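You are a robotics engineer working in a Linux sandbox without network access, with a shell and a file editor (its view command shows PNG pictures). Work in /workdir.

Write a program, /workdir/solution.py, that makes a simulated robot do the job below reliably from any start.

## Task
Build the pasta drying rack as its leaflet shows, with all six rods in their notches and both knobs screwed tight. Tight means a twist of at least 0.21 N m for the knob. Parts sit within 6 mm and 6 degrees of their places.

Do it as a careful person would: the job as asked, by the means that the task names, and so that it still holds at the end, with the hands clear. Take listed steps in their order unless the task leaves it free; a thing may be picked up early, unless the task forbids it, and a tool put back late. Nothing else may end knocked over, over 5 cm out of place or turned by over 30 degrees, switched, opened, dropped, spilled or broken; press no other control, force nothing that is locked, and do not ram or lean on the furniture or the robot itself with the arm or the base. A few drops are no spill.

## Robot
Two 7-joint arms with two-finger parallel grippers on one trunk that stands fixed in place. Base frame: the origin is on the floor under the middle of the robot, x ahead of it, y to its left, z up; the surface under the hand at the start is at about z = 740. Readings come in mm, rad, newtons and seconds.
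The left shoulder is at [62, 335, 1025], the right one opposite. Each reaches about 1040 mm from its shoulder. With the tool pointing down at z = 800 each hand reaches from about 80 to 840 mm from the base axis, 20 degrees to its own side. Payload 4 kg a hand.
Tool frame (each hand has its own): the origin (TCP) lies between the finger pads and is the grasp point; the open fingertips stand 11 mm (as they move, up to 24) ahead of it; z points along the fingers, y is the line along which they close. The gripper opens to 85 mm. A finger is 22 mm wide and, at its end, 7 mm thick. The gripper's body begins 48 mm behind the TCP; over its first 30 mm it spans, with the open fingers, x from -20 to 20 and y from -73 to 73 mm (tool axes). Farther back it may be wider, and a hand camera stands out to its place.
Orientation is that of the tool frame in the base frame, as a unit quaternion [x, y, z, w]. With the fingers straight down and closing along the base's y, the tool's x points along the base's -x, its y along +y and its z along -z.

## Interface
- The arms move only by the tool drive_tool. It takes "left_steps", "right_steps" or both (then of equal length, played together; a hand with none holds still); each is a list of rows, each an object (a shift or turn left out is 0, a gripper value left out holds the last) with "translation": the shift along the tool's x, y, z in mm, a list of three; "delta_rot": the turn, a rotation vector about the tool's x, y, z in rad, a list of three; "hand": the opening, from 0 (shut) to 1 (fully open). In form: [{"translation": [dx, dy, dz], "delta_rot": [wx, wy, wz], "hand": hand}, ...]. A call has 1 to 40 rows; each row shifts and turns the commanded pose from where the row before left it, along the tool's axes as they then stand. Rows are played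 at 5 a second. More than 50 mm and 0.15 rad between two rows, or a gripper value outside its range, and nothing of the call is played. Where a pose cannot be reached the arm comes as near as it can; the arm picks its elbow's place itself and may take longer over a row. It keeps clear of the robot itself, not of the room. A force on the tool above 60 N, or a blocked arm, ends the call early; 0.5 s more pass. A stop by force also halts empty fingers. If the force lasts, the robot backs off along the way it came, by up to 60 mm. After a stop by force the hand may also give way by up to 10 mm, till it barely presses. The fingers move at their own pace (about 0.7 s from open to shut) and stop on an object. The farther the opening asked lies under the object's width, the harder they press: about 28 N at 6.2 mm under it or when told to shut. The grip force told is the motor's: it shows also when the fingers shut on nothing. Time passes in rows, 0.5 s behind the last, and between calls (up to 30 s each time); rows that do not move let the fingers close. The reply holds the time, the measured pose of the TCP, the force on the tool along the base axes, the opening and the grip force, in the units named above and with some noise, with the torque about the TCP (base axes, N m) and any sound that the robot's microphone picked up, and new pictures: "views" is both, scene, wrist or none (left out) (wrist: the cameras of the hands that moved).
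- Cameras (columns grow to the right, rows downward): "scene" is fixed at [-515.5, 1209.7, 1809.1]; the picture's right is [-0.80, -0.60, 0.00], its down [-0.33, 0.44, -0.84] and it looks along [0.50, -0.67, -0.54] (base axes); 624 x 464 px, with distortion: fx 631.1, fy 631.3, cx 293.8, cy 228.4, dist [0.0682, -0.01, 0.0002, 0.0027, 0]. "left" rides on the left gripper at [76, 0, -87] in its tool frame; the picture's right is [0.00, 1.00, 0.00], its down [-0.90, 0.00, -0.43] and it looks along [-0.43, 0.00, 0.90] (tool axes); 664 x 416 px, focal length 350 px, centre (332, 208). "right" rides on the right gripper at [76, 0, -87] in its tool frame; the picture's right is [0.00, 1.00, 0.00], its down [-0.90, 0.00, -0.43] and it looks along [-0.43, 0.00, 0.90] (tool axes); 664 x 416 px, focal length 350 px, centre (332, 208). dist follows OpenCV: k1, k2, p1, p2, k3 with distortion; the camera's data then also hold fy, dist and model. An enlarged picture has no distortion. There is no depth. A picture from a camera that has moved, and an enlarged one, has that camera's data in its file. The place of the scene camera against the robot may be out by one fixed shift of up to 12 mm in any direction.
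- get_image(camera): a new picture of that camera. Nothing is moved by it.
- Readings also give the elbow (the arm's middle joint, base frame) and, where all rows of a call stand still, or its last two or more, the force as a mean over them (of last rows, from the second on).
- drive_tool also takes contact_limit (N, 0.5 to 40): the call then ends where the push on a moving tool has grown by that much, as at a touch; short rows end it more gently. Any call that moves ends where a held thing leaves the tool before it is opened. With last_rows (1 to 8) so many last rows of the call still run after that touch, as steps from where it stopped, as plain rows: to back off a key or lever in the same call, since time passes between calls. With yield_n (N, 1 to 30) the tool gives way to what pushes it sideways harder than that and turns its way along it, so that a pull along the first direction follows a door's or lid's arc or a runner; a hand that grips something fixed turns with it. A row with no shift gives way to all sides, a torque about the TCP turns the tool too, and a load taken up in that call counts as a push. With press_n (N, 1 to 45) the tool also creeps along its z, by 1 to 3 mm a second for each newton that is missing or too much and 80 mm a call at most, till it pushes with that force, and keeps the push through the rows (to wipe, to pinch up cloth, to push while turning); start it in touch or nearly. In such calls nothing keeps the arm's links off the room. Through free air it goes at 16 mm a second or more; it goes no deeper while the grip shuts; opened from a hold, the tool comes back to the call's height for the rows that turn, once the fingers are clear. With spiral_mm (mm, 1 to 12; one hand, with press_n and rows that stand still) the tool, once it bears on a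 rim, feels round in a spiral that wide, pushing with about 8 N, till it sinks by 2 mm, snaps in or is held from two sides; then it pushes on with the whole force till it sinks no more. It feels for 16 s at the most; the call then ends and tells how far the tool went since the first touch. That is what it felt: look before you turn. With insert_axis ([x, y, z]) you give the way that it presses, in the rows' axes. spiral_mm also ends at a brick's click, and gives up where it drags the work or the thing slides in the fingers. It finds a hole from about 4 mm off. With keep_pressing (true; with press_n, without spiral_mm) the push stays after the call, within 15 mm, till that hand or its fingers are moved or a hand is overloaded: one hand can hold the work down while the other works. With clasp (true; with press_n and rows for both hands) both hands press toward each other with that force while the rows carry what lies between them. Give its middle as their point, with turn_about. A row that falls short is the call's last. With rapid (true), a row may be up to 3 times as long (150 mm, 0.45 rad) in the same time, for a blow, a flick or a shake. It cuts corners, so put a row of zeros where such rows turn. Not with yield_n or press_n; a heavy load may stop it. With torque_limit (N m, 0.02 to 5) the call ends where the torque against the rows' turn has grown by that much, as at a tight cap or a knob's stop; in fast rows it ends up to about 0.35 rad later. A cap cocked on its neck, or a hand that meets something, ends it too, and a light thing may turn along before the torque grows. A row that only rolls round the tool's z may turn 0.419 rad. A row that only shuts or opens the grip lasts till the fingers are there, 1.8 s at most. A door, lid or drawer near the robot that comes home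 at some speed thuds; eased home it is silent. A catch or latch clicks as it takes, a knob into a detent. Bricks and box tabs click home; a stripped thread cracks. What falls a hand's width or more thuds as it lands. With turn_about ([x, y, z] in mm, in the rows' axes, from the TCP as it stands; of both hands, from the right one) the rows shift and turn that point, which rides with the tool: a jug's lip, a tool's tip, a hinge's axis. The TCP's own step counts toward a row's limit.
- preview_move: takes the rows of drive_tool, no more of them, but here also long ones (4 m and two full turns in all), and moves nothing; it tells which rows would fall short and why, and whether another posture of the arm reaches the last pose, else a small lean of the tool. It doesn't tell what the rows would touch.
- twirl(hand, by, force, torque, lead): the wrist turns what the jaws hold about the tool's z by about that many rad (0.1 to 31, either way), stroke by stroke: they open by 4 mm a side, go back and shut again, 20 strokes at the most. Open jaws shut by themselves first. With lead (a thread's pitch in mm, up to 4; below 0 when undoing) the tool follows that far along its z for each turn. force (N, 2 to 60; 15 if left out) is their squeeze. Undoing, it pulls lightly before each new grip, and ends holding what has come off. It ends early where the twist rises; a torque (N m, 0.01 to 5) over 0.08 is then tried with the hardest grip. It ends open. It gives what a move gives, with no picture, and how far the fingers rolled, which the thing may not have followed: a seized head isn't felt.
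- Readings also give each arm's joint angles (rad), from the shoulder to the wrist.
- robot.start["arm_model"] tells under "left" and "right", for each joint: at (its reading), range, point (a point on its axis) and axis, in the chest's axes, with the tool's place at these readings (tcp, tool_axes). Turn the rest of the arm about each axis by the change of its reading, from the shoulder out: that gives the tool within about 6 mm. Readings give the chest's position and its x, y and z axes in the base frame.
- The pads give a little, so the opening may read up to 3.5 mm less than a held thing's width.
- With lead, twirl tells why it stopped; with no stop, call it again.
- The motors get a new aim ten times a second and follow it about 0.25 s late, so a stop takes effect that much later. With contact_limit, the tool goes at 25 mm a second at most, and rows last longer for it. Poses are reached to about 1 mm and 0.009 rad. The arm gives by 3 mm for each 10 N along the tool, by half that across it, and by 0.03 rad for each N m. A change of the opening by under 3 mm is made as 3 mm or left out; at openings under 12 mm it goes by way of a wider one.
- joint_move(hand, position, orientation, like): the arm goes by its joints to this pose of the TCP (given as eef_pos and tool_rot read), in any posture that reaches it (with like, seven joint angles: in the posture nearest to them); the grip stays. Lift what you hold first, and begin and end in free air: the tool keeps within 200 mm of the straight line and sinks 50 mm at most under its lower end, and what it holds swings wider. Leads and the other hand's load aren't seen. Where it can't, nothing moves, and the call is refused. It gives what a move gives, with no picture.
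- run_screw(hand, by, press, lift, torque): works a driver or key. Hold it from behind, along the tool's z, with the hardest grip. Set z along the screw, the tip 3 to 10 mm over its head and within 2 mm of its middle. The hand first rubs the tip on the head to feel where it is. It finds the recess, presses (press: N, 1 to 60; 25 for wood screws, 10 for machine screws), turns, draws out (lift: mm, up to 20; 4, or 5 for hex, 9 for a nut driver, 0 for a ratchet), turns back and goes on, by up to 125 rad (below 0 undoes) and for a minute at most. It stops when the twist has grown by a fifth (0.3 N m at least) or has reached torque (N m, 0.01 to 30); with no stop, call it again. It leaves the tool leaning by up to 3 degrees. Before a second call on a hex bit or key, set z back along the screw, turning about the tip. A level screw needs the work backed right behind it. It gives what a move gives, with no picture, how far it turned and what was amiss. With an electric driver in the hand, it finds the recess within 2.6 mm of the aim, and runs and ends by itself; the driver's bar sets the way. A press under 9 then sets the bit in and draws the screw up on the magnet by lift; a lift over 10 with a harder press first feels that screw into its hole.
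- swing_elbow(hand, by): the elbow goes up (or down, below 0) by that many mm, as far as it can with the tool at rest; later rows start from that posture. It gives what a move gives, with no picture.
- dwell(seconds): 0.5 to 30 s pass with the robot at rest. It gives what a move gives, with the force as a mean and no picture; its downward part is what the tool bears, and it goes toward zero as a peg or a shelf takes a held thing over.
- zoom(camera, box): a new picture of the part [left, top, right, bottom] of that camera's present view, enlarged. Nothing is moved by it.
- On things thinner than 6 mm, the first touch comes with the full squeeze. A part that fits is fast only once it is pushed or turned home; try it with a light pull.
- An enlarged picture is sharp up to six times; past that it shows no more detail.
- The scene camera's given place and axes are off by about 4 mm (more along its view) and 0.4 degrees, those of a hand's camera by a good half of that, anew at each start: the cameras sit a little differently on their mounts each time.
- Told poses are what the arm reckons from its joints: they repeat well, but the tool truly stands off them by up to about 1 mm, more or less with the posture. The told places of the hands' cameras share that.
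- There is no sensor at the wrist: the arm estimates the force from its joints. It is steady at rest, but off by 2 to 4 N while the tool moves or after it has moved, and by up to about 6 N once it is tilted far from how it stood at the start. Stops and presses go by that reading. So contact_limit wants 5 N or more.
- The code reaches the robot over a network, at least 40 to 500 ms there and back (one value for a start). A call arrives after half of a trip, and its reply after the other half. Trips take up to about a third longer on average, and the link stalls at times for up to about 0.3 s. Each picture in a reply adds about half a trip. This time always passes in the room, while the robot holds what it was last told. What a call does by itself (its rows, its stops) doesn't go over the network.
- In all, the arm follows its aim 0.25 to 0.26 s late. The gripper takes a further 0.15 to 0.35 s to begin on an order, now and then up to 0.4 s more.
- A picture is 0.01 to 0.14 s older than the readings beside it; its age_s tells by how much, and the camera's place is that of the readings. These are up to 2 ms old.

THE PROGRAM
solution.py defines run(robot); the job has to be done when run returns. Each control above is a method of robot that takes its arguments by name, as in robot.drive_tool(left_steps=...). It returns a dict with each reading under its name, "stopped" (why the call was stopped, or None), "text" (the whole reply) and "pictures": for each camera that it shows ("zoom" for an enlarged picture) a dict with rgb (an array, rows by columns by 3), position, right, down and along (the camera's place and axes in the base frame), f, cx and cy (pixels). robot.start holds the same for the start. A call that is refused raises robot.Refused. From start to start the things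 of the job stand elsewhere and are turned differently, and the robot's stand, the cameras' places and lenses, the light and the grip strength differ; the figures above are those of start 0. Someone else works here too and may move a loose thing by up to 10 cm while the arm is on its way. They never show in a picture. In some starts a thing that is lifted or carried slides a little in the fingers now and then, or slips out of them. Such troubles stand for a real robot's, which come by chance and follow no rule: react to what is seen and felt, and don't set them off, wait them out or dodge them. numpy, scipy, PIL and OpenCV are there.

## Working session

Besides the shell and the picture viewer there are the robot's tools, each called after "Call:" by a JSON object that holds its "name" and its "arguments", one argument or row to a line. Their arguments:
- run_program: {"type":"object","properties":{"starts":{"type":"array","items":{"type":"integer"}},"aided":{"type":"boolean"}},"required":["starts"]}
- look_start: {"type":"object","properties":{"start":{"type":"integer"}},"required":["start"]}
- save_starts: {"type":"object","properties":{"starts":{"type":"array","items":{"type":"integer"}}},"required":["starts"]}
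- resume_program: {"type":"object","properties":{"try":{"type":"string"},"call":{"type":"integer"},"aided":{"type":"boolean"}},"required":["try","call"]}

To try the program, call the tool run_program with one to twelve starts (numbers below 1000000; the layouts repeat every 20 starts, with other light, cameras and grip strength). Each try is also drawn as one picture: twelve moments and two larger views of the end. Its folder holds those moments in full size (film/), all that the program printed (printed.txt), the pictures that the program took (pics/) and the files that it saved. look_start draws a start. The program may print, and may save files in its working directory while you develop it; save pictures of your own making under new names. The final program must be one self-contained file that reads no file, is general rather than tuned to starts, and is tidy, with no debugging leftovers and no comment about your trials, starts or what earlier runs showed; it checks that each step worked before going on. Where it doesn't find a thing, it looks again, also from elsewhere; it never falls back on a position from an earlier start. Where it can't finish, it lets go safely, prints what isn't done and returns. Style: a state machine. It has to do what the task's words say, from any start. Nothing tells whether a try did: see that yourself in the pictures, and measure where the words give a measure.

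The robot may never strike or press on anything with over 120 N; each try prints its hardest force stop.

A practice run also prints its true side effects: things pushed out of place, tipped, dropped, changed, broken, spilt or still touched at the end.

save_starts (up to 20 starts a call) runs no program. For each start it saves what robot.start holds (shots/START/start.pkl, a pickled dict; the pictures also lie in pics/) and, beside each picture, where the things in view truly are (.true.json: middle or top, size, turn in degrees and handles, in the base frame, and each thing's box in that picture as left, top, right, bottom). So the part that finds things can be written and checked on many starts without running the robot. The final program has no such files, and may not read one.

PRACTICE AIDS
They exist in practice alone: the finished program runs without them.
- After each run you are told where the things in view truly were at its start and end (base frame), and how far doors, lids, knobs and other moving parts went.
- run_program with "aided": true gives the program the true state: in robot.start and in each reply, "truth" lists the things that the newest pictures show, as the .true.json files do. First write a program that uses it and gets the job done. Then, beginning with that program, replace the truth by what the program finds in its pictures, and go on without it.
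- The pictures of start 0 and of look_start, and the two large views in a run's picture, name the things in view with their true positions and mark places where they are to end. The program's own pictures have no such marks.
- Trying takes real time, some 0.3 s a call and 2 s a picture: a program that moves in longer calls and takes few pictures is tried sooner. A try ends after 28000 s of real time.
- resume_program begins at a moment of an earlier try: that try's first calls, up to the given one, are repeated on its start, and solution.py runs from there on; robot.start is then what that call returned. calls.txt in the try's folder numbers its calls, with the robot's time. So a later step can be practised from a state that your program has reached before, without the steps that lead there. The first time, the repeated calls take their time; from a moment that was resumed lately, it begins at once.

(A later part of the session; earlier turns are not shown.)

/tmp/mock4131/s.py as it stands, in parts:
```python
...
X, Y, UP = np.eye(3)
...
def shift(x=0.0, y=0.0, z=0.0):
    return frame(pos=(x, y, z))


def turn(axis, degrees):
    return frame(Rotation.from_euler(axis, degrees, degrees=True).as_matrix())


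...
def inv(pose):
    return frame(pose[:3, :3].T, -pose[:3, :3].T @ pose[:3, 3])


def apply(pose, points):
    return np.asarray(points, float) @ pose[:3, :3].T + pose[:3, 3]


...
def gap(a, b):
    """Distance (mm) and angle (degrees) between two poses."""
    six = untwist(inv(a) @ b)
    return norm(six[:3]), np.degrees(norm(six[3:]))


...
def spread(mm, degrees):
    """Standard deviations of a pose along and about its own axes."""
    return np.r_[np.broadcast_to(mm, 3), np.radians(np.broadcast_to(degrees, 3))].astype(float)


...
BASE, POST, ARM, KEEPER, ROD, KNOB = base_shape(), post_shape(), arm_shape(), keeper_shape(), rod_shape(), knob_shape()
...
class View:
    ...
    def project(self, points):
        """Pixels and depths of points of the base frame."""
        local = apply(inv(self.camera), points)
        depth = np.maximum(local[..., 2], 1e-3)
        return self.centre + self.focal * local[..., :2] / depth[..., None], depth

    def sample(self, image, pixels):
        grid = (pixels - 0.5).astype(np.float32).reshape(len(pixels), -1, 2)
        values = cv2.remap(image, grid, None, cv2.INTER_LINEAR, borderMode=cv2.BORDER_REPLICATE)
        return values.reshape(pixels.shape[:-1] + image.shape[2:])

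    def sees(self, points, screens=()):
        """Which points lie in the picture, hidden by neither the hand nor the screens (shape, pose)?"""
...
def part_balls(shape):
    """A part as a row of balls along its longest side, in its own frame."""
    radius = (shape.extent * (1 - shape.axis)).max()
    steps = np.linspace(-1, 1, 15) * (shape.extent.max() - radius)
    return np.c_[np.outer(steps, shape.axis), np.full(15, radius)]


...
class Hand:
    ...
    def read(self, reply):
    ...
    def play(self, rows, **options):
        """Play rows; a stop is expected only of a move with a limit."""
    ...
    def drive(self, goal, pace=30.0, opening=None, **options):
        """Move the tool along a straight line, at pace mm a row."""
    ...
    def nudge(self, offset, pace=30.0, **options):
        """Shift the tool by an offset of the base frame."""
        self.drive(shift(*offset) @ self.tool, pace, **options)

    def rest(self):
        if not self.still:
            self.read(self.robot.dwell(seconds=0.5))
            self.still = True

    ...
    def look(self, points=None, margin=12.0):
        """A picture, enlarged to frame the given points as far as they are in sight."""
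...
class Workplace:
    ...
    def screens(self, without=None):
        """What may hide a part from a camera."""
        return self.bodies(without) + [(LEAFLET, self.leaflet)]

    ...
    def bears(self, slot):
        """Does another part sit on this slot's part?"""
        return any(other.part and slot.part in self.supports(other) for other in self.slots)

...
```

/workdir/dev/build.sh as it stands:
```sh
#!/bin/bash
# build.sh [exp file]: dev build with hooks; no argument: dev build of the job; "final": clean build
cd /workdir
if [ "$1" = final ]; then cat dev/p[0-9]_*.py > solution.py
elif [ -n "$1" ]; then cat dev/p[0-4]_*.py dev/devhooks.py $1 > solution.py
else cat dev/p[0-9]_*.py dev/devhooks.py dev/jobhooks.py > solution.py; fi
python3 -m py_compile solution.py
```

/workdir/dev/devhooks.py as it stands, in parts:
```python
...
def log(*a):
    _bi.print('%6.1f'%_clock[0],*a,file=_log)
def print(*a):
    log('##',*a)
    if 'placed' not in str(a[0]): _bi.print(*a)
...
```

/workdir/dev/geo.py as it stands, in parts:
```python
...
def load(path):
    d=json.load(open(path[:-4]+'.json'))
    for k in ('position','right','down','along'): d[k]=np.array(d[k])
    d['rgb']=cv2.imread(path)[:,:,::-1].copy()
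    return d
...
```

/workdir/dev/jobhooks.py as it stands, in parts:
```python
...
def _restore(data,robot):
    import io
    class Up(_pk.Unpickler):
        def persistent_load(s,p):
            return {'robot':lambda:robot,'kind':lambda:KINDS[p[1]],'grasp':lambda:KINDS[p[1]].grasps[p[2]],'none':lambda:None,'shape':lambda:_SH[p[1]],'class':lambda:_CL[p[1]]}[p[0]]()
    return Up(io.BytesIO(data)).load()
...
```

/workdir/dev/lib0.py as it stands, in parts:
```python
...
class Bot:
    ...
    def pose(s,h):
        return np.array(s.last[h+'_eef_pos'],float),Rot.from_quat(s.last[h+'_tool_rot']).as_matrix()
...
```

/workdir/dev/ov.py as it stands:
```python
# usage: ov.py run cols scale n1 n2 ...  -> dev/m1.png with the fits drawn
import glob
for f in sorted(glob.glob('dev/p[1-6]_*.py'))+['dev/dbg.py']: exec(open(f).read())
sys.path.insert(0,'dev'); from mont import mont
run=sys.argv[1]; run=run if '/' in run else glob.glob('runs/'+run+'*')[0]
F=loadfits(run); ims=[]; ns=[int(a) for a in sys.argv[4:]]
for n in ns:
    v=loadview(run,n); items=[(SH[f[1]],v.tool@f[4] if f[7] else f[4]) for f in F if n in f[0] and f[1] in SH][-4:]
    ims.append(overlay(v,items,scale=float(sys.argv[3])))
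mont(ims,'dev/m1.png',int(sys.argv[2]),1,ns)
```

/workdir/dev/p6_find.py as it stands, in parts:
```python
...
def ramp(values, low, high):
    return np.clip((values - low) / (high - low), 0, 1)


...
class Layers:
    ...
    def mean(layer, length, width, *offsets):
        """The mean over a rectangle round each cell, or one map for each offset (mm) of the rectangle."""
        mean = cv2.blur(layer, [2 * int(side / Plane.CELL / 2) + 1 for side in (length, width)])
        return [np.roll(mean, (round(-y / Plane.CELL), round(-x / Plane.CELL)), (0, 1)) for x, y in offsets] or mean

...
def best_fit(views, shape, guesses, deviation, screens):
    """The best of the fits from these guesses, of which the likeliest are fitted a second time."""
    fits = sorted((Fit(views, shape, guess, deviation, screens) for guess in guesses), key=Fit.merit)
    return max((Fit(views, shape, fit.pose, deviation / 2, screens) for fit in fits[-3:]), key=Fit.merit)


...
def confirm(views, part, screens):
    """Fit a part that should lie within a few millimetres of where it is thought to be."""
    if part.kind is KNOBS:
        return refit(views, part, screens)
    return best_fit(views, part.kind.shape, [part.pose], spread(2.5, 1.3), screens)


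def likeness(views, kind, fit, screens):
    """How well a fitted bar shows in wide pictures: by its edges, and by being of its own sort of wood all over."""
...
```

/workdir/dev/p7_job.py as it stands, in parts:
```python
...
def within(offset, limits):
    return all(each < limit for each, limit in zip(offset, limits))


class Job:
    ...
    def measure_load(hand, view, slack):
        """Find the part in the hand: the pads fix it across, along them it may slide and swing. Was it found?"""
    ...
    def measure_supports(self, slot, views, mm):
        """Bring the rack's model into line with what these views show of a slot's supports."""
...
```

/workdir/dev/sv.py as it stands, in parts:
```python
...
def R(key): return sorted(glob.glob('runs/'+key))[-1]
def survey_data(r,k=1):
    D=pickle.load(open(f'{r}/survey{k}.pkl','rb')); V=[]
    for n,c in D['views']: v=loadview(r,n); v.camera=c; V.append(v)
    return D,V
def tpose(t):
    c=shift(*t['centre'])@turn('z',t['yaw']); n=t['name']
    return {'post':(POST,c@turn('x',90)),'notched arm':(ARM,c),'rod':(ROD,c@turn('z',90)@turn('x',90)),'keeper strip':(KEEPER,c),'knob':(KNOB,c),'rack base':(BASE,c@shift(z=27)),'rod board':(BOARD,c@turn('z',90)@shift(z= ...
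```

```bash
cd /workdir && awk '$1>416 && $1<500' runs/018_start47/log.txt | grep -v "creep" | cut -c1-170 | head -60; echo; grep -n "FOUND\|##" runs/018_start44/log.txt | cut -c1-150;  grep -n "FOUND\|##" runs/018_start40/log.txt | cut -c1-150
```

```text
 416.2    best arm [45, 46] [423.1, 14.4, 950.7] [85.7, -0.3, -0.0] d [0.13 0.86 0.10 0.11 -0.89 -0.04] sup 0.90 len 1353
 416.2    fit post [45, 46] [423.2, 14.6, 871.3] [85.9, 0.1, -0.1] d [-0.45 0.09 0.23 -0.00 0.14 -0.53] sup 0.81 len 300
 416.2 ## notched arm placed: [0.9 0.5] 0.9
 416.2 STATE choose call 288
 416.2 ## CHOOSE: no notched arm can be gripped so that it reaches its place
 416.2 STATE recover call 288
 429.0 STATE survey call 290
 433.0   jump left [438.9, 535.6, 1424.8] [-62.3, 1.3, -126.1] dq 0.05 dt 4.0
 437.3   jump right [537.1, -289.0, 1192.4] [41.8, -24.4, 163.3] dq 0.21 dt 4.3
 441.3   jump right [447.9, -261.5, 1094.7] [-15.0, -22.2, 180.0] dq 0.15 dt 4.0
 445.0   jump right [327.9, -111.5, 1094.7] [-15.0, -22.2, 180.0] dq 0.13 dt 2.6
 450.4   jump right [496.1, -184.7, 1158.4] [-32.1, -16.8, -165.5] dq 0.05 dt 4.3
 454.3   jump right [491.4, -328.6, 1424.7] [-60.2, -34.3, -135.4] dq 0.01 dt 3.9
 459.5   jump left [554.0, 159.1, 1093.4] [-15.0, -22.2, 180.0] dq 0.02 dt 5.2
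 464.9   jump left [458.6, 115.6, 1082.9] [-1.4, -19.9, -177.2] dq 0.06 dt 2.9
 468.1   jump left [364.8, 129.1, 1093.4] [15.0, -22.2, 180.0] dq 0.16 dt 3.2
 473.6   jump left [324.8, 359.1, 1093.4] [15.0, -22.2, 180.0] dq 0.13 dt 4.4
 478.0   jump left [324.8, 569.1, 1093.4] [15.0, -22.2, 180.0] dq 0.11 dt 3.3
 480.8   jump left [435.7, 489.1, 1081.8] [16.4, -31.8, 177.0] dq 0.10 dt 1.7
 481.9    best base [47, 48, 49, 50, 51, 52, 53] [431.7, 129.8, 795.4] [85.6, -0.1, -0.1] d [0.20 -0.14 0.36 -0.11 -0.17 -0.14] sup 0.70 len 7609
 481.9    best base [47, 48, 49, 50, 51, 52, 53] [431.7, 129.7, 795.3] [85.6, -0.1, -0.2] d [-2.22 0.12 1.35 -0.20 -0.10 0.13] sup 0.68 len 7833
 481.9    best base [47, 48, 49, 50, 51, 52, 53] [428.0, 84.1, 793.8] [85.4, 0.3, -0.5] d [6.02 0.17 -0.18 -0.49 0.29 -0.10] sup 0.33 len 7308
 481.9    best base [47, 48, 49, 50, 51, 52, 53] [434.9, 172.6, 794.1] [85.7, -0.1, -0.3] d [-3.13 -1.74 0.09 -0.29 -0.14 0.18] sup 0.31 len 7842
 481.9    best base [47, 48, 49, 50, 51, 52, 53] [362.7, -405.2, 795.5] [-1.7, -0.1, 0.2] d [-1.30 -5.22 1.54 0.23 -0.08 -1.73] sup 0.19 len 2929
 481.9    best board [47, 48, 49, 50, 51, 52, 53] [398.3, -192.7, 750.4] [-1.6, 0.2, 0.2] d [6.16 -0.31 0.45 0.18 0.17 -0.09] sup 0.70 len 5684
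 481.9    best board [47, 48, 49, 50, 51, 52, 53] [411.9, 447.8, 749.7] [-1.2, 0.2, -0.6] d [-0.93 0.30 -0.33 -0.64 0.20 0.26] sup 0.63 len 7719
 481.9    best post [47, 48, 49, 50, 51, 52, 53] [439.9, 245.6, 871.8] [-94.7, 0.6, -0.5] d [-0.75 -0.11 0.72 -0.31 0.62 0.13] sup 0.69 len 1423
 481.9    best arm [47, 48, 49, 50, 51, 52, 53] [423.5, 14.8, 949.9] [85.8, 0.1, -0.1] d [0.90 -1.00 -1.00 -0.01 0.58 0.28] sup 0.79 len 2292
 481.9    best arm [47, 48, 49, 50, 51, 52, 53] [382.9, 560.3, 762.6] [110.5, -0.5, 180.0] d [-0.33 0.36 -0.54 -0.08 0.01 -0.01] sup 0.74 len 2846
 481.9    best rod [47, 48, 49, 50, 51, 52, 53] [294.5, -189.5, 767.6] [178.9, 9.9, 91.0] d [0.71 -1.19 0.12 0.21 0.12 -0.17] sup 0.80 len 1124
 481.9    best rod [47, 48, 49, 50, 51, 52, 53] [369.0, -191.8, 768.4] [178.4, -5.5, 90.3] d [0.05 1.77 -0.28 -0.49 -0.14 0.36] sup 0.86 len 1540
 481.9    best rod [47, 48, 49, 50, 51, 52, 53] [331.9, -190.7, 768.4] [178.5, 1.4, 90.2] d [-0.18 0.52 -0.62 -1.03 -0.28 -0.58] sup 0.79 len 1533
 481.9    best rod [47, 48, 49, 50, 51, 52, 53] [405.8, -192.9, 768.9] [178.4, -1.1, 90.5] d [0.31 1.30 -0.99 -0.52 -0.01 0.62] sup 0.78 len 1508
 481.9    best rod [47, 48, 49, 50, 51, 52, 53] [442.8, -193.9, 768.8] [178.3, -8.5, 90.1] d [0.56 1.25 -0.53 -0.81 0.15 0.47] sup 0.79 len 1480
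 481.9    best keeper [47, 48, 49, 50, 51, 52, 53] [486.8, -195.0, 764.9] [-1.6, -5.6, -0.4] d [-0.32 0.20 0.51 0.10 -0.90 0.12] sup 0.75 len 2607
 481.9    best keeper [47, 48, 49, 50, 51, 52, 53] [531.4, -196.2, 764.9] [-1.7, -0.8, -0.2] d [-0.25 0.16 0.39 0.06 -1.97 0.05] sup 0.78 len 2657
 481.9    best rod [47, 48, 49, 50, 51, 52, 53] [257.8, -189.2, 767.8] [178.5, -1.1, 90.2] d [0.24 0.21 -0.36 -0.93 -0.16 0.18] sup 0.87 len 1027
 481.9    best arm [47, 48, 49, 50, 51, 52, 53] [437.4, 240.5, 951.2] [-95.6, 0.7, -0.2] d [4.62 -2.49 1.11 -0.29 0.64 -1.18] sup 0.15 len 2391
 481.9 FOUND 3s 3 built; 2 trays; base [431.7, 129.8, 795.4] [85.6, -0.1, -0.1]
 481.9       rod [257.8, -189.2, 767.8] [178.5, -1.1, 90.2] q 0.87 err 4
 481.9       rod [369.0, -191.8, 768.4] [178.4, -5.5, 90.3] q 0.86 err 4
 481.9       rod [294.5, -189.5, 767.6] [178.9, 9.9, 91.0] q 0.80 err 4
 481.9       rod [442.8, -193.9, 768.8] [178.3, -8.5, 90.1] q 0.79 err 5
 481.9       rod [331.9, -190.7, 768.4] [178.5, 1.4, 90.2] q 0.79 err 4
 481.9       rod [405.8, -192.9, 768.9] [178.4, -1.1, 90.5] q 0.78 err 5
 481.9       keeper strip [531.4, -196.2, 764.9] [-1.7, -0.8, -0.2] q 0.74 err 2
 481.9       keeper strip [486.8, -195.0, 764.9] [-1.6, -5.6, -0.4] q 0.71 err 2
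 481.9       notched arm [382.9, 560.3, 762.6] [110.5, -0.5, 180.0] q 0.70 err 2
 481.9       knob [249.5, 452.0, 760.5] [0.0, 0.0, 0.0] q 0.67 err 1
 481.9       knob [287.0, 304.5, 756.0] [0.0, 0.0, 0.0] q 0.67 err 2
 481.9 STATE choose call 317
 481.9 ## CHOOSE: no notched arm can be gripped so that it reaches its place
 481.9 STATE recover call 317

50: 151.1 FOUND 55s 0 built; 2 trays; base [386.8, 132.8, 793.2] [163.3, -0.2, 0.2]
99: 255.5 ## post placed: [0.5 0.9] 0.96
143: 357.4 ## post placed: [1.1 0.6] 0.85
174: 421.8 ## notched arm placed: [0.3 0.9] 0.89
206: 492.4 ## notched arm placed: [0.8 1. ] 0.84
232: 545.5 ## ALIGN: a notched arm of the rack is not where it was
282: 633.3 FOUND 3s 4 built; 2 trays; base [386.6, 132.8, 793.9] [163.5, -0.2, 0.2]
316: 688.4 ## ALIGN: a notched arm of the rack is not where it was
365: 769.1 FOUND 2s 4 built; 2 trays; base [386.0, 132.5, 794.2] [163.6, -0.1, 0.3]
399: 832.5 ## ALIGN: a notched arm of the rack is not where it was
448: 918.1 FOUND 101s 3 built; 2 trays; base [386.3, 132.5, 794.4] [163.6, -0.2, 0.3]
460: 918.1 ## CHOOSE: no loose notched arm is in sight
499:1007.4 FOUND 3s 3 built; 2 trays; base [386.2, 132.4, 794.9] [163.6, -0.4, 0.1]
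543:1096.6 ## ALIGN: a notched arm of the rack is not where it was
592:1179.4 FOUND 109s 3 built; 2 trays; base [386.4, 132.5, 794.6] [163.6, -0.5, 0.3]
604:1179.4 ## CHOOSE: no loose notched arm is in sight
644:1267.9 FOUND 3s 3 built; 2 trays; base [386.3, 132.7, 793.5] [163.6, -0.1, 0.3]
687:1351.2 ## ALIGN: a notched arm of the rack is not where it was
693:1368.1 ## Not done: rod (6), keeper strip (2), knob (2)
50: 140.5 FOUND 60s 0 built; 2 trays; base [404.1, 39.9, 794.3] [14.4, 0.1, -0.1]
105: 254.8 ## post placed: [2.1 0.6] 0.93
146: 323.2 ## post placed: [0.8 0.5] 0.82
180: 384.7 ## notched arm placed: [0.9 0.5] 0.84
213: 452.2 ## notched arm placed: [0.6 0.5] 0.84
238: 494.2 ## ALIGN: a notched arm of the rack is not where it was
286: 576.9 FOUND 21s 4 built; 2 trays; base [403.5, 38.8, 791.1] [14.4, -0.1, -0.2]
321: 645.8 ## ALIGN: a notched arm of the rack is not where it was
372: 722.4 FOUND 97s 3 built; 2 trays; base [403.0, 38.8, 791.5] [14.4, -0.2, -0.0]
384: 722.4 ## CHOOSE: no loose notched arm is in sight
423: 802.6 FOUND 2s 3 built; 2 trays; base [403.2, 39.3, 791.8] [14.5, -0.2, -0.1]
474: 890.7 ## notched arm placed: [2.4 0.6] 0.82
498: 931.7 ## ALIGN: a notched arm of the rack is not where it was
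548:1009.6 FOUND 23s 4 built; 2 trays; base [403.3, 38.9, 791.5] [14.3, -0.1, -0.2]
583:1079.5 ## ALIGN: a notched arm of the rack is not where it was
632:1155.3 FOUND 134s 3 built; 2 trays; base [403.2, 39.1, 791.9] [14.4, -0.2, -0.3]
644:1155.3 ## CHOOSE: no loose notched arm is in sight
684:1236.5 FOUND 29s 3 built; 2 trays; base [403.3, 39.2, 792.2] [14.4, -0.2, -0.1]
744:1334.5 ## rod placed: [2.7 0.3] 0.91
782:1391.7 ## CHECK: a notched arm of the rack is not where it was
821:1443.9 FOUND 24s 6 built; 2 trays; base [403.5, 39.2, 792.3] [14.4, -0.2, -0.2]
866:1533.3 ## CHECK: a notched arm of the rack is not where it was
902:1583.2 FOUND 21s 7 built; 2 trays; base [403.5, 38.8, 792.4] [14.6, -0.1, -0.1]
933:1647.8 ## ALIGN: a notched arm of the rack is not where it was
981:1724.2 FOUND 23s 7 built; 2 trays; base [403.4, 38.8, 791.4] [14.4, -0.1, 0.1]
1012:1794.9 ## ALIGN: a notched arm of the rack is not where it was
1058:1870.2 FOUND 2s 7 built; 2 trays; base [403.2, 39.0, 792.2] [14.4, -0.2, 0.0]
1087:1918.1 ## ALIGN: a notched arm of the rack is not where it was
1133:1993.4 FOUND 2s 7 built; 2 trays; base [403.6, 38.9, 791.7] [14.4, -0.1, -0.1]
1162:2043.7 ## ALIGN: a notched arm of the rack is not where it was
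1209:2118.2 FOUND 2s 7 built; 2 trays; base [403.1, 39.1, 791.8] [14.4, -0.1, -0.1]
1239:2163.7 ## ALIGN: a notched arm of the rack is not where it was
1286:2237.8 FOUND 22s 7 built; 2 trays; base [403.2, 39.4, 792.8] [14.6, -0.4, -0.2]
1315:2301.3 ## ALIGN: a notched arm of the rack is not where it was
1364:2378.7 FOUND 23s 7 built; 2 trays; base [403.8, 39.2, 791.9] [14.4, -0.1, -0.3]
1396:2446.2 ## ALIGN: a notched arm of the rack is not where it was
1402:2458.8 ## Not done: rod (3), keeper strip (2), knob (2)
```

```bash
cd /workdir && python3 - <<'E'
import json,glob
for s in range(20):
    seen={}
    for f in glob.glob(f'shots/{s}/**/*.true.json',recursive=True):
        d=json.load(open(f))
        for t in (d if isinstance(d,list) else d.get('things',d)):
            if t['name'] in('notched arm','knob','post','keeper strip'): seen[(t['name'],tuple(round(x) for x in t['centre']))]=t
    print(s,[(k[0][:5],k[1],round(t['yaw']),round(t.get('tilt',-1))) for k,t in seen.items() if k[0] in('notched arm','knob')])
print(t)
E
export OMP_NUM_THREADS=1; python3 dev/ov.py 018_start47 2 1 52 53
```

```text
0 [('notch', (449, 385, 761), -90, 0), ('notch', (435, 463, 761), 71, 0), ('knob', (265, 431, 760), -77, 0), ('knob', (245, 215, 752), 122, 10)]
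1 [('notch', (449, 485, 761), -90, 0), ('notch', (449, 549, 761), -90, 0), ('knob', (243, 527, 755), -12, 36), ('knob', (259, 409, 760), 91, 0)]
2 [('notch', (441, 492, 761), -88, 0), ('notch', (363, 587, 761), 93, 0), ('knob', (299, 376, 760), -174, 0), ('knob', (250, 414, 760), 1, 0)]
3 [('notch', (449, 485, 761), -90, 0), ('notch', (240, 556, 757), -174, 17), ('knob', (283, 340, 760), 66, 0), ('knob', (520, 602, 755), 172, 90)]
4 [('notch', (438, 492, 761), -92, 0), ('notch', (348, 594, 761), 92, 0), ('knob', (285, 399, 760), 25, 0), ('knob', (235, 311, 755), -170, 90)]
5 [('notch', (499, 435, 761), -90, 0), ('notch', (545, 523, 761), -68, 0), ('knob', (285, 299, 755), -84, 90), ('knob', (366, 522, 760), -76, 0)]
6 [('notch', (499, 485, 761), -90, 0), ('notch', (503, 588, 761), -120, 9), ('knob', (305, 606, 755), 8, 90), ('knob', (347, 483, 760), -34, 0)]
7 [('notch', (442, 476, 761), -91, 0), ('notch', (383, 559, 761), 111, 0), ('knob', (287, 303, 755), -180, 90), ('knob', (250, 452, 760), -17, 0)]
8 [('notch', (449, 485, 761), -90, 0), ('notch', (449, 549, 761), -90, 0), ('knob', (258, 333, 760), 37, 0), ('knob', (266, 430, 760), 126, 0)]
9 [('notch', (449, 435, 761), -90, 0), ('notch', (459, 547, 759), 72, 11), ('knob', (256, 500, 760), -132, 0), ('knob', (296, 251, 755), 3, 90)]
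10 [('notch', (438, 503, 761), -87, 0), ('notch', (360, 591, 761), -84, 0), ('knob', (270, 508, 760), -82, 0), ('knob', (292, 317, 755), -170, 90)]
11 [('notch', (447, 497, 761), -90, 0), ('notch', (447, 561, 761), -90, 0), ('knob', (231, 520, 755), 80, 90), ('knob', (253, 414, 760), 7, 0)]
12 [('notch', (449, 435, 761), -90, 0), ('notch', (380, 546, 759), -75, 12), ('knob', (228, 422, 755), 103, 90)]
13 [('notch', (436, 459, 761), -88, 0), ('notch', (433, 523, 761), -88, 0), ('knob', (280, 521, 760), -60, 0), ('knob', (257, 402, 760), 136, 0)]
14 [('notch', (375, 469, 761), -80, 0), ('notch', (430, 537, 761), -91, 0), ('knob', (280, 319, 760), -5, 0)]
15 [('notch', (449, 485, 761), -90, 0), ('notch', (449, 549, 761), -90, 0), ('knob', (301, 550, 760), -45, 0), ('knob', (290, 461, 760), -149, 0)]
16 [('notch', (343, 569, 761), -1, 0), ('notch', (527, 597, 758), 98, 16), ('knob', (508, 519, 760), -132, 0), ('knob', (495, 463, 760), 14, 0)]
17 [('notch', (436, 378, 761), -87, 0), ('notch', (445, 474, 761), -101, 0), ('knob', (282, 367, 760), -41, 0), ('knob', (283, 449, 760), 143, 0)]
18 [('notch', (428, 426, 761), 87, 0), ('notch', (549, 499, 761), -90, 0), ('knob', (332, 492, 755), -84, 90), ('knob', (371, 296, 760), -150, 0)]
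19 [('notch', (433, 497, 761), -92, 0), ('notch', (435, 561, 761), -92, 0), ('knob', (247, 572, 760), -168, 0), ('knob', (261, 454, 760), -84, 0)]
{'name': 'rod board', 'centre': [412.0, -138.0, 753.0], 'size': [260.0, 330.0, 26.0], 'yaw': -87.0, 'tilt': 0, 'foot_top_z': [740.0, 766.0], 'box': [0, 0, 231, 230]}
```

View /workdir/dev/m1.png

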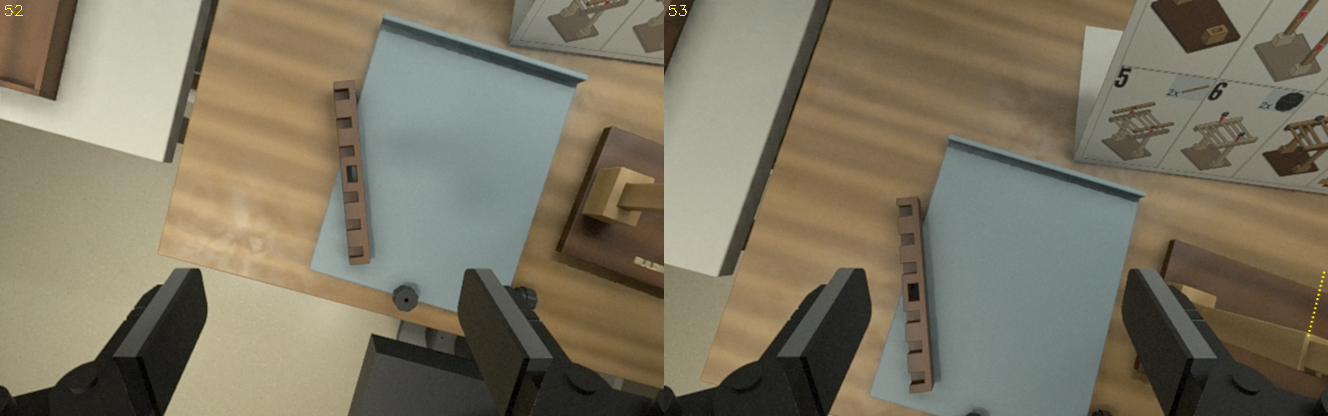

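```bash
cd /workdir && cat dev/sv.py; sed -n 228,233p runs/018_start43/calls.txt | cut -c1-500; cat dev/resume.sh; cat dev/mock.py
```

```text
import glob,time,os
os.makedirs('/tmp/sv%d'%os.getpid(),exist_ok=True); os.chdir('/tmp/sv%d'%os.getpid())
for f in sorted(glob.glob('/workdir/dev/p[1-7]_*.py'))+['/workdir/dev/'+x for x in('devhooks.py','jobhooks.py','dbg.py')]: exec(open(f).read())
os.chdir('/workdir'); print=_bi.print
sys.path.insert(0,'dev'); from mont import mont
def R(key): return sorted(glob.glob('runs/'+key))[-1]
def survey_data(r,k=1):
    D=pickle.load(open(f'{r}/survey{k}.pkl','rb')); V=[]
    for n,c in D['views']: v=loadview(r,n); v.camera=c; V.append(v)
    return D,V
def tpose(t):
    c=shift(*t['centre'])@turn('z',t['yaw']); n=t['name']
    return {'post':(POST,c@turn('x',90)),'notched arm':(ARM,c),'rod':(ROD,c@turn('z',90)@turn('x',90)),'keeper strip':(KEEPER,c),'knob':(KNOB,c),'rack base':(BASE,c@shift(z=27)),'rod board':(BOARD,c@turn('z',90)@shift(z=-3)),'post board':(BOARD,c@turn('z',90)@shift(z=-3))}.get(n)
228 366.2 s get_image
229 371.2 s joint_move
230 372.4 s dwell
231 373.4 s dwell
232 378.3 s joint_move
233 379.4 s dwell
#!/bin/bash
# resume.sh state.pkl : dev build that resumes from a saved state
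cd /workdir; dev/build.sh; b=$(basename $1 .pkl); n=$((10#${b:1:4})); echo "RESUME=($n,'${b:6}','$(base64 -w0 $1)')" >> solution.py; [ -n "$2" ] && cat $2 >> solution.py; python3 -m py_compile solution.py
# offline kinematic dry run: mock.py starts...
import sys,os,pickle,glob,time,numpy as np
sys.path.insert(0,'/workdir/dev'); from lay import things
src=''.join(open(f).read() for f in sorted(glob.glob('/workdir/dev/p[0-9]_*.py'))+['/workdir/dev/devhooks.py','/workdir/dev/jobhooks.py'])
d=f'/tmp/mock{os.getpid()}'; os.makedirs(d,exist_ok=True); os.chdir(d); open('s.py','w').write(src)
exec(compile(src,d+'/s.py','exec'))
class Fit:
    def __init__(s,views,shape,guess,dev,screens=()): s.pose=guess; s.support=1; s.length=500; s.information=np.eye(6); s.shape=shape
    def merit(s): return 1
calibrate=lambda h,v,s,p,d:p
Finder.survey=_truth_survey
refit=lambda v,p,s:Fit(v,p.kind.shape,p.pose,0)
def _insp(s,p):
    log('inspect',len(s.close_views(p.corners,220))); p.sure=True; return True
Finder.inspect=_insp
_JOB=[None]; _ji=Job.__init__
def _ji2(s,r): _ji(s,r); _JOB[0]=s
Job.__init__=_ji2
class Mock:
    class Refused(Exception): pass
    def __init__(s,n):
        s.start=pickle.load(open(f'/workdir/shots/{n}/start.pkl','rb')); s.start['truth']=things(n); s.t=0; s.calls=0; s.pics=0
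        chest=frame(np.array(s.start['chest axes']).T,s.start['chest position'])
        s.k={h:Kinematics(s.start['arm_model'][h],chest) for h in('left','right')}
        s.q={h:np.array(s.start[h+'_joint angles']) for h in s.k}; s.T={h:s.k[h].forward(s.q[h])[2] for h in s.k}; s.w={h:85 for h in s.k}
    def reply(s,**k):
        s.calls+=1; s.t+=0.3; r=dict(stopped=None,text='',clock=s.t,pictures={}); r.update(k)
        for h in s.k: r.update({h+'_tool_rot':Rotation.from_matrix(s.T[h][:3,:3]).as_quat(),h+'_eef_pos':s.T[h][:3,3],h+'_joint angles':s.q[h],h+'_grip_width':s.w[h],h+'_finger_force':0,h+'_contact_force':[0,0,0],h+'_torque':[0,0,0]})
        return r
    def dwell(s,seconds): s.t+=seconds; return s.reply()
    def joint_move(s,hand,position,orientation,like):
        s.t+=np.abs(s.q[hand]-like).max()/0.33+0.5; s.q[hand]=np.array(like); s.T[hand]=frame(Rotation.from_quat(orientation).as_matrix(),position); return s.reply()
    def drive_tool(s,left_steps=None,right_steps=None,**o):
        h='left' if left_steps else 'right'; rows=left_steps or right_steps; s.t+=0.5+0.2*len(rows)
        for r in rows:
            assert norm(r.get('translation',[0,0,0]))<=50
            s.T[h]=s.T[h]@twist(np.r_[r.get('translation',[0,0,0]),r.get('delta_rot',[0,0,0])])
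            if 'hand' in r: s.w[h]=r['hand']*85 or _JOB[0].plan.pick.grasp.width
            q,_,c=s.k[h].solve(s.T[h]); ch=np.where(np.isfinite(c),np.abs(q-s.q[h]).max(1),np.inf)
            if 'translation' not in r: pass
            elif ch.min()>0.6: _bi.print('  !! drive out of reach',h,show(s.T[h]),sys._getframe(5).f_code.co_name,sys._getframe(6).f_code.co_name)
            else: s.q[h]=q[np.argmin(ch)]
        return s.reply()
    def twirl(s,hand,by,**k): s.t+=30; s.w[hand]=45; return s.reply(stopped='torque')
    def get_image(s,camera): s.pics+=1; return s.reply(pictures=s.start['pictures'])
    def zoom(s,camera,box): s.pics+=1; return s.reply(pictures={'zoom':s.start['pictures'][camera]})
_pk.dump=lambda *a:None; _state=lambda j:b''
if os.environ.get('PATCH'): exec(open('/workdir/'+os.environ['PATCH']).read())
for n in map(int,sys.argv[1:]):
    m=Mock(n); t=time.time(); run(m); _bi.print(n,'sim %.0f s, calls %d, pics %d, real %.0f s, built %d'%(m.t,m.calls,m.pics,time.time()-t,len(_JOB[0].place.built)),d,flush=True)
```

```bash
cd /workdir && cat > dev/t14.py <<'E'
exec(open('dev/sv.py').read())
VERBOSE[0]=False
for r in sorted(glob.glob('runs/018*')):
    D,V=survey_data(r)
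    for t in D['truth']:
        if t['name']=='notched arm' and t['tilt']<5:
            sh,p=tpose(t); out=[]
            for roll in (0,90,-90,180):
                for flip in (0,180):
                    f=best_fit(V,ARM,[p@turn('z',flip)@turn('y',roll)],spread((2,2,2),(1,4,1)),[])
                    out.append('%.2f/%d'%(f.support,f.length))
            print(r[-2:],np.round(p[:3,3]),' '.join(out))
E
export OMP_NUM_THREADS=1; python3 dev/t14.py
```

```text
40 [449. 385. 761.] 0.88/4587 0.70/4581 0.55/3564 0.55/3332 0.49/4384 0.60/4301 0.79/3395 0.81/3447
40 [435. 463. 761.] 0.83/4614 0.64/4621 0.51/3309 0.54/3332 0.52/4396 0.52/4215 0.72/3555 0.79/3318
41 [449. 485. 761.] 0.83/4579 0.67/4794 0.47/3950 0.58/3270 0.50/4476 0.55/4578 0.78/3279 0.73/3491
41 [449. 549. 761.] 0.85/4000 0.70/3873 0.44/3358 0.60/2775 0.49/3622 0.63/3906 0.83/2864 0.75/3131
42 [441. 492. 761.] 0.78/4762 0.61/4708 0.47/3890 0.54/3145 0.48/4275 0.55/4576 0.72/3386 0.69/3686
42 [363. 587. 761.] 0.74/2930 0.61/3012 0.50/1997 0.50/2224 0.40/2736 0.47/2623 0.65/2278 0.72/2134
43 [449. 485. 761.] 0.76/4609 0.63/4722 0.44/3890 0.54/3215 0.48/4280 0.50/4557 0.75/3146 0.70/3531
44 [438. 492. 761.] 0.86/4765 0.70/4699 0.49/3961 0.58/3296 0.50/4348 0.60/4556 0.83/3383 0.79/3705
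44 [349. 594. 761.] 0.84/2712 0.68/2799 0.67/1951 0.56/2210 0.53/2613 0.64/2516 0.71/2194 0.83/2011
45 [499. 435. 761.] 0.83/4730 0.68/4709 0.53/3732 0.54/3290 0.49/4445 0.58/4220 0.75/3443 0.72/3568
45 [545. 523. 761.] 0.78/3948 0.65/3824 0.49/3097 0.51/2793 0.51/3501 0.55/3702 0.72/2821 0.68/3036
46 [499. 485. 761.] 0.78/4479 0.66/4655 0.46/3848 0.56/3299 0.49/4190 0.52/4466 0.74/3347 0.68/3408
47 [442. 476. 761.] 0.74/4573 0.59/4781 0.45/3572 0.43/3493 0.43/4465 0.47/4480 0.70/3289 0.68/3511
47 [383. 559. 761.] 0.82/3242 0.65/3281 0.54/2370 0.44/2588 0.42/3164 0.50/3110 0.70/2494 0.83/2221
```

```bash
cd /workdir && cat > dev/t15.py <<'E'
exec(open('dev/sv.py').read())
VERBOSE[0]=False
for key,ks in (('018*44',(2,3,4,5,6,7)),('018*40',(2,3,4,5,6,9,10))):
  r=R(key)
  for k in ks:
    D,V=survey_data(r,k); W=_restore(D['state'],None)
    for s in W.slots:
        if s.part and not W.bears(s):
            sc=W.screens(s.part); f=confirm(V,s.part,sc); kind=s.kind
            offsets = np.diag(kind.shape.extent * (1 - kind.shape.axis)) / 2
            points = apply(f.pose, (part_balls(kind.shape)[:, None, :3] + np.r_[offsets, -offsets]).reshape(-1, 3))
            tones = np.vstack([v.sample(v.tones, v.project(points[:, None])[0])[v.sees(points, sc), 0] for v in V])
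            print(key,k,kind.name,np.round(f.pose[:3,3]),'sup %.2f len %d like %.2f'%(f.support,f.length,likeness(V,kind,f,sc)),len(tones),np.median(tones,0),'wood %.2f'%ramp(tones[:, 0], -0.42, -0.28).mean())
E
export OMP_NUM_THREADS=1; python3 dev/t15.py
```

```text
018*44 2 notched arm [497. 100. 949.] sup 0.83 len 2484 like 0.71 192 [-0.14 -0.49] wood 0.85
018*44 2 notched arm [276. 165. 948.] sup 0.87 len 1458 like 0.87 98 [ 0.09 -1.02] wood 1.00
018*44 3 notched arm [497. 100. 948.] sup 0.85 len 3042 like 0.79 219 [-0.13 -0.52] wood 0.93
018*44 3 notched arm [276. 165. 949.] sup 0.82 len 914 like 0.82 68 [ 0.09 -1.2 ] wood 1.00
018*44 4 notched arm [497. 100. 948.] sup 0.80 len 2773 like 0.73 194 [-0.11 -0.51] wood 0.92
018*44 4 notched arm [276. 164. 949.] sup 0.89 len 454 like 0.00 30 [ 0.08 -1.05] wood 1.00
018*44 5 post [276. 165. 871.] sup 0.52 len 434 like 0.50 78 [ 0.12 -0.01] wood 1.00
018*44 5 notched arm [497. 100. 948.] sup 0.86 len 2464 like 0.73 183 [-0.21 -0.47] wood 0.85
018*44 6 notched arm [497. 100. 948.] sup 0.85 len 2478 like 0.80 192 [-0.13 -0.54] wood 0.93
018*44 6 notched arm [276. 164. 949.] sup 0.81 len 432 like 0.00 26 [ 0.13 -1.18] wood 1.00
018*44 7 post [277. 165. 870.] sup 0.50 len 969 like 0.49 168 [ 0.1  -0.67] wood 0.99
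018*44 7 notched arm [497. 100. 948.] sup 0.84 len 2423 like 0.66 175 [-0.19 -0.44] wood 0.78
018*40 2 notched arm [291.  11. 945.] sup 0.72 len 965 like 0.72 80 [ 0.04 -0.94] wood 1.00
018*40 2 notched arm [514.  68. 948.] sup 0.81 len 2278 like 0.55 148 [-0.3  -0.55] wood 0.68
018*40 3 notched arm [291.  10. 947.] sup 0.83 len 633 like 0.00 25 [ 0.01 -0.47] wood 1.00
018*40 3 notched arm [514.  68. 948.] sup 0.81 len 2785 like 0.64 199 [-0.18 -0.57] wood 0.79
018*40 4 post [291.  11. 867.] sup 0.71 len 641 like 0.69 125 [ 0.11 -0.07] wood 0.98
018*40 4 notched arm [514.  69. 949.] sup 0.78 len 3040 like 0.61 208 [-0.18 -0.48] wood 0.78
018*40 5 notched arm [292.  11. 947.] sup 0.81 len 1031 like 0.81 74 [ 0.1  -0.94] wood 1.00
018*40 5 notched arm [515.  68. 948.] sup 0.85 len 2755 like 0.65 199 [-0.22 -0.47] wood 0.76
018*40 6 notched arm [291.  10. 947.] sup 0.83 len 586 like 0.00 43 [ 0.02 -0.71] wood 1.00
018*40 6 notched arm [514.  68. 948.] sup 0.81 len 2695 like 0.64 183 [-0.19 -0.52] wood 0.79
018*40 9 rod [411.  12. 952.] sup 0.79 len 703 like 0.79 130 [-0.01  0.14] wood 1.00
018*40 9 rod [395.  66. 953.] sup 0.71 len 831 like 0.71 156 [0.01 0.14] wood 1.00
018*40 9 rod [390.  99. 953.] sup 0.77 len 718 like 0.77 131 [0.04 0.04] wood 1.00
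018*40 10 rod [411.  12. 951.] sup 0.67 len 786 like 0.67 135 [-0.03  0.23] wood 1.00
018*40 10 rod [395.  67. 952.] sup 0.77 len 884 like 0.77 156 [0.01 0.15] wood 1.00
018*40 10 rod [389. 100. 952.] sup 0.77 len 970 like 0.77 186 [ 0.06 -0.09] wood 1.00
```

```bash
cd /workdir && cat > dev/x1.py <<'E'
def PRE(job):
    slot,put=job.plan.slot,job.plan.put; hand,kind=put.hand,slot.kind; W=job.place
    seat=W.seat(slot,put.pose)
    for mode,x,y in (('sp',0,0),('sp',2,0),('sp',-2,1),('sp',0,-2),('sp',1.5,2.5),('yi',0,0),('yi',1,0),('hard',0,0),('sp8',-2,-2),('sp8',2,1.5)):
        tool=seat@inv(hand.load.pose)
        t2=shift(*x*np.cross(tool[:3,1],UP)+y*tool[:3,1])@tool
        log('=====',mode,x,y)
        hand.drive(shift(z=kind.entry+12)@t2); hand.drive(shift(z=kind.entry+2)@t2,5)
        ax=(-hand.tool[2,:3]).tolist(); t=_clock[0]
        if mode=='sp': hand.play([{}],press_n=10,spiral_mm=4,insert_axis=ax)
        if mode=='sp8': hand.play([{}]*3,press_n=6,spiral_mm=4,insert_axis=ax)
        if mode=='yi': hand.play([{}]*15,press_n=10,yield_n=2,insert_axis=ax)
        if mode=='hard': hand.drive(shift(z=kind.stop)@t2,2.5,contact_limit=18)
        log('  text',hand.text.split('left_eef')[0][:500].replace('\n',' | '))
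        hand.rest()
        log('  result dt %.1f'%(_clock[0]-t),(apply(hand.tool@hand.load.pose,kind.nose)-apply(seat,kind.nose)).round(1),'F',hand.force,gap(hand.tool,tool))
        hand.nudge((kind.hover-12-(hand.tool[2,3]-tool[2,3]))*UP,8)
        hand.drive(shift(z=kind.hover-12)@tool)
        v=hand.look(); held=hand.load.pose; job.measure_load(hand,v,2.5)
        if within(gap(held,hand.load.pose),(2.5,2.0)): hand.load.pose=held
        job.measure_supports(slot,[v],1.0); seat=W.seat(slot,seat)
    raise SystemExit
_run=run
def run(robot):
    try: _run(robot)
    except SystemExit: pass
E
dev/resume.sh runs/018_start46/s0137_insert.pkl dev/x1.py
```

```text
(no output)
```

Call:
{"name": "resume_program", "arguments": {
  "try": "018_start46",
  "call": 137
}}

```text
start 46: the program crashed; ended at 362 s after 49 calls; force stops 0; side effects: rack post0 is still touched; rack post1 does not stay where it was left; picture: runs/019_start46/film.png
truly, at the start (base frame, mm): rack base middle [456.0, 164.0, 767.0], turned 29.0 degrees; post middle [496.0, 355.0, 764.0], turned 90.0 degrees; notched arm middle [499.0, 485.0, 761.0], turned -90.0 degrees; keeper strip middle [548.0, -167.0, 763.0], turned 177.0 degrees; post middle [496.0, 417.0, 764.0], turned 90.0 degrees; notched arm middle [503.0, 588.0, 761.0], turned -120.0 degrees; keeper strip middle [593.0, -169.0, 763.0], turned 177.0 degrees; rod middle [319.0, -155.0, 764.0], turned -93.0 degrees; rod middle [356.0, -157.0, 764.0], turned -93.0 degrees; rod middle [393.0, -159.0, 764.0], turned -93.0 degrees; rod middle [430.0, -161.0, 764.0], turned -93.0 degrees; rod middle [467.0, -163.0, 764.0], turned -93.0 degrees; rod middle [504.0, -164.0, 764.0], turned -93.0 degrees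; knob middle [305.0, 606.0, 755.0], turned 8.0 degrees; knob middle [347.0, 483.0, 760.0], turned -34.0 degrees; rod board middle [460.0, -162.0, 753.0], turned -93.0 degrees
truly, at the end (base frame, mm): rack base middle [453.0, 157.0, 798.0], turned 32.0 degrees; post middle [358.0, 99.0, 920.0], turned -148.0 degrees; notched arm middle [499.0, 485.0, 761.0], turned -90.0 degrees; keeper strip middle [548.0, -167.0, 763.0], turned 177.0 degrees; post middle [557.0, 222.0, 893.0], turned 32.0 degrees; notched arm middle [503.0, 588.0, 761.0], turned -120.0 degrees; keeper strip middle [593.0, -169.0, 763.0], turned 177.0 degrees; rod middle [319.0, -155.0, 764.0], turned -93.0 degrees; rod middle [356.0, -157.0, 764.0], turned -93.0 degrees; rod middle [393.0, -159.0, 764.0], turned -93.0 degrees; rod middle [430.0, -161.0, 764.0], turned -93.0 degrees; rod middle [467.0, -163.0, 764.0], turned -93.0 degrees; rod middle [504.0, -164.0, 764.0], turned -93.0 degrees; knob middle [305.0, 606.0, 755.0], turned 8.0 degrees; knob middle [347.0, 483.0, 760.0], turned -34.0 degrees; rod board middle [460.0, -162.0, 753.0], turned -93.0 degrees
Traceback (most recent call last):
  File "solution.py", line 2213, in run
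    try: _run(robot)
         ~~~~^^^^^^^
  File "solution.py", line 2183, in run
    if PRE: PRE(job)
            ~~~^^^^^
  File "solution.py", line 2209, in PRE
    job.measure_supports(slot,[v],1.0); seat=W.seat(slot,seat)
    ~~~~~~~~~~~~~~~~~~~~^^^^^^^^^^^^^^
  File "solution.py", line 1739, in measure_supports
    raise Lost("the base is not where it was")
<run_path>.Lost: the base is not where it was
```

```bash
cd /workdir; grep -v "creep" runs/019*/log.txt | cut -c1-420
```

```text
 269.8 ===== sp 0 0
 279.1    STOP left stopped in row 1 (left hand): it sank and bears again, or is held from two sides; the commanded pose is now the measured one
 279.1   text clock: 279.1 | 
 280.2   result dt 8.6 [[-1.1  1.9 -0.8]] F [-0.87  0.42 -1.75] (np.float64(1.7826973573495304), np.float64(1.172271614788385))
 284.1    fit post* [1] [-29.7, 0.4, -4.2] [90.2, -0.3, -130.2] d [0.00 0.01 0.13 0.03 -0.08 -0.01] sup 0.90 len 183
 284.1    fit base [1] [456.8, 163.1, 794.0] [29.9, 0.1, 0.0] d [-0.04 -0.31 -0.13 -0.03 -0.01 0.13] sup 0.87 len 366
 284.1 ===== sp 2 0
 307.2    >> left the left tool went since the first touch: [-0.3, -6.8, -0.3]
 307.2   text clock: 307.2 | 
 308.4   result dt 22.0 [[ 0.1 -3.7 -1.1]] F [2.21 4.96 5.36] (np.float64(5.39083623426701), np.float64(1.3918408344767403))
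 312.3    fit post* [2] [-29.7, 0.4, -4.2] [90.2, -0.3, -130.4] d [-0.04 -0.08 0.15 -0.20 -0.08 0.00] sup 0.90 len 183
 312.3    fit base [2] [455.4, 159.1, 793.7] [30.7, 0.1, 0.0] d [-3.21 -2.79 -0.32 0.03 -0.06 0.86] sup 0.87 len 400
 312.3 ===== sp -2 1
 320.8    STOP left stopped in row 1 (left hand): it sank and bears again, or is held from two sides; the commanded pose is now the measured one
 320.8   text clock: 320.8 | 
 322.0   result dt 7.5 [[-1.1  1.1 -0.6]] F [-0.56  0.52 -2.3 ] (np.float64(1.337330036279583), np.float64(1.0872729692324266))
 325.9    fit post* [3] [-30.0, 0.4, -4.0] [90.2, -0.3, -130.2] d [-0.03 -0.34 0.23 -0.01 -0.11 0.00] sup 0.90 len 183
 325.9    fit base [3] [455.7, 158.6, 793.9] [30.9, 0.1, 0.1] d [0.02 -0.53 0.21 0.02 0.01 0.14] sup 0.88 len 395
 325.9 ===== sp 0 -2
 334.0    STOP left stopped in row 1 (left hand): it sank and bears again, or is held from two sides; the commanded pose is now the measured one
 334.0   text clock: 334.0 | 
 335.2   result dt 7.3 [[-1.3  1.2 -1. ]] F [-1.59 -0.24 -1.1 ] (np.float64(1.5960440994670315), np.float64(0.9059518933461405))
 339.1    fit post* [4] [-30.0, 0.4, -3.9] [90.2, -0.3, -130.2] d [-0.06 -0.50 0.15 0.02 -0.12 0.01] sup 0.90 len 183
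 339.1    fit base [4] [455.6, 158.2, 794.0] [30.9, 0.1, 0.0] d [-0.30 -0.28 0.07 -0.01 0.01 0.03] sup 0.88 len 375
 339.1 ===== sp 1.5 2.5
 346.0    STOP left stopped in row 1 (left hand): it sank and bears again, or is held from two sides; the commanded pose is now the measured one
 346.0   text clock: 346.0 | 
 347.1   result dt 5.9 [[-0.9  1.7 -0.9]] F [-0.39  0.26  0.32] (np.float64(1.5597441499629516), np.float64(0.9942572507617659))
 351.0    fit post* [5] [-30.0, 0.4, -4.2] [90.2, -0.3, -130.2] d [-0.02 -0.25 0.37 0.03 -0.05 -0.00] sup 0.90 len 183
 351.0    fit base [5] [455.3, 158.4, 794.2] [31.0, 0.1, 0.1] d [-0.17 0.29 0.24 0.01 -0.01 0.14] sup 0.86 len 400
 351.0 ===== yi 0 0
 356.7   text clock: 356.7 | 
 357.8   result dt 4.7 [[-0.9  1.4  9.1]] F [-1.8   1.5   7.71] (np.float64(8.699005421886508), np.float64(1.6521404729275782))
 361.6    fit post* [6] [-28.7, 0.4, -3.9] [90.5, -0.1, -129.4] d [-0.05 0.40 -0.82 0.80 -0.45 0.00] sup 0.48 len 187
 361.6    fit post* [6] [-38.1, 0.4, -16.1] [90.4, -0.2, -133.1] d [-0.07 3.62 14.27 -2.85 -0.34 -0.02] sup 0.65 len 156
 361.6    fit base [6] [454.5, 159.3, 794.6] [30.8, 0.1, 0.0] d [-0.18 1.20 0.40 -0.00 0.03 -0.26] sup 0.15 len 362
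```

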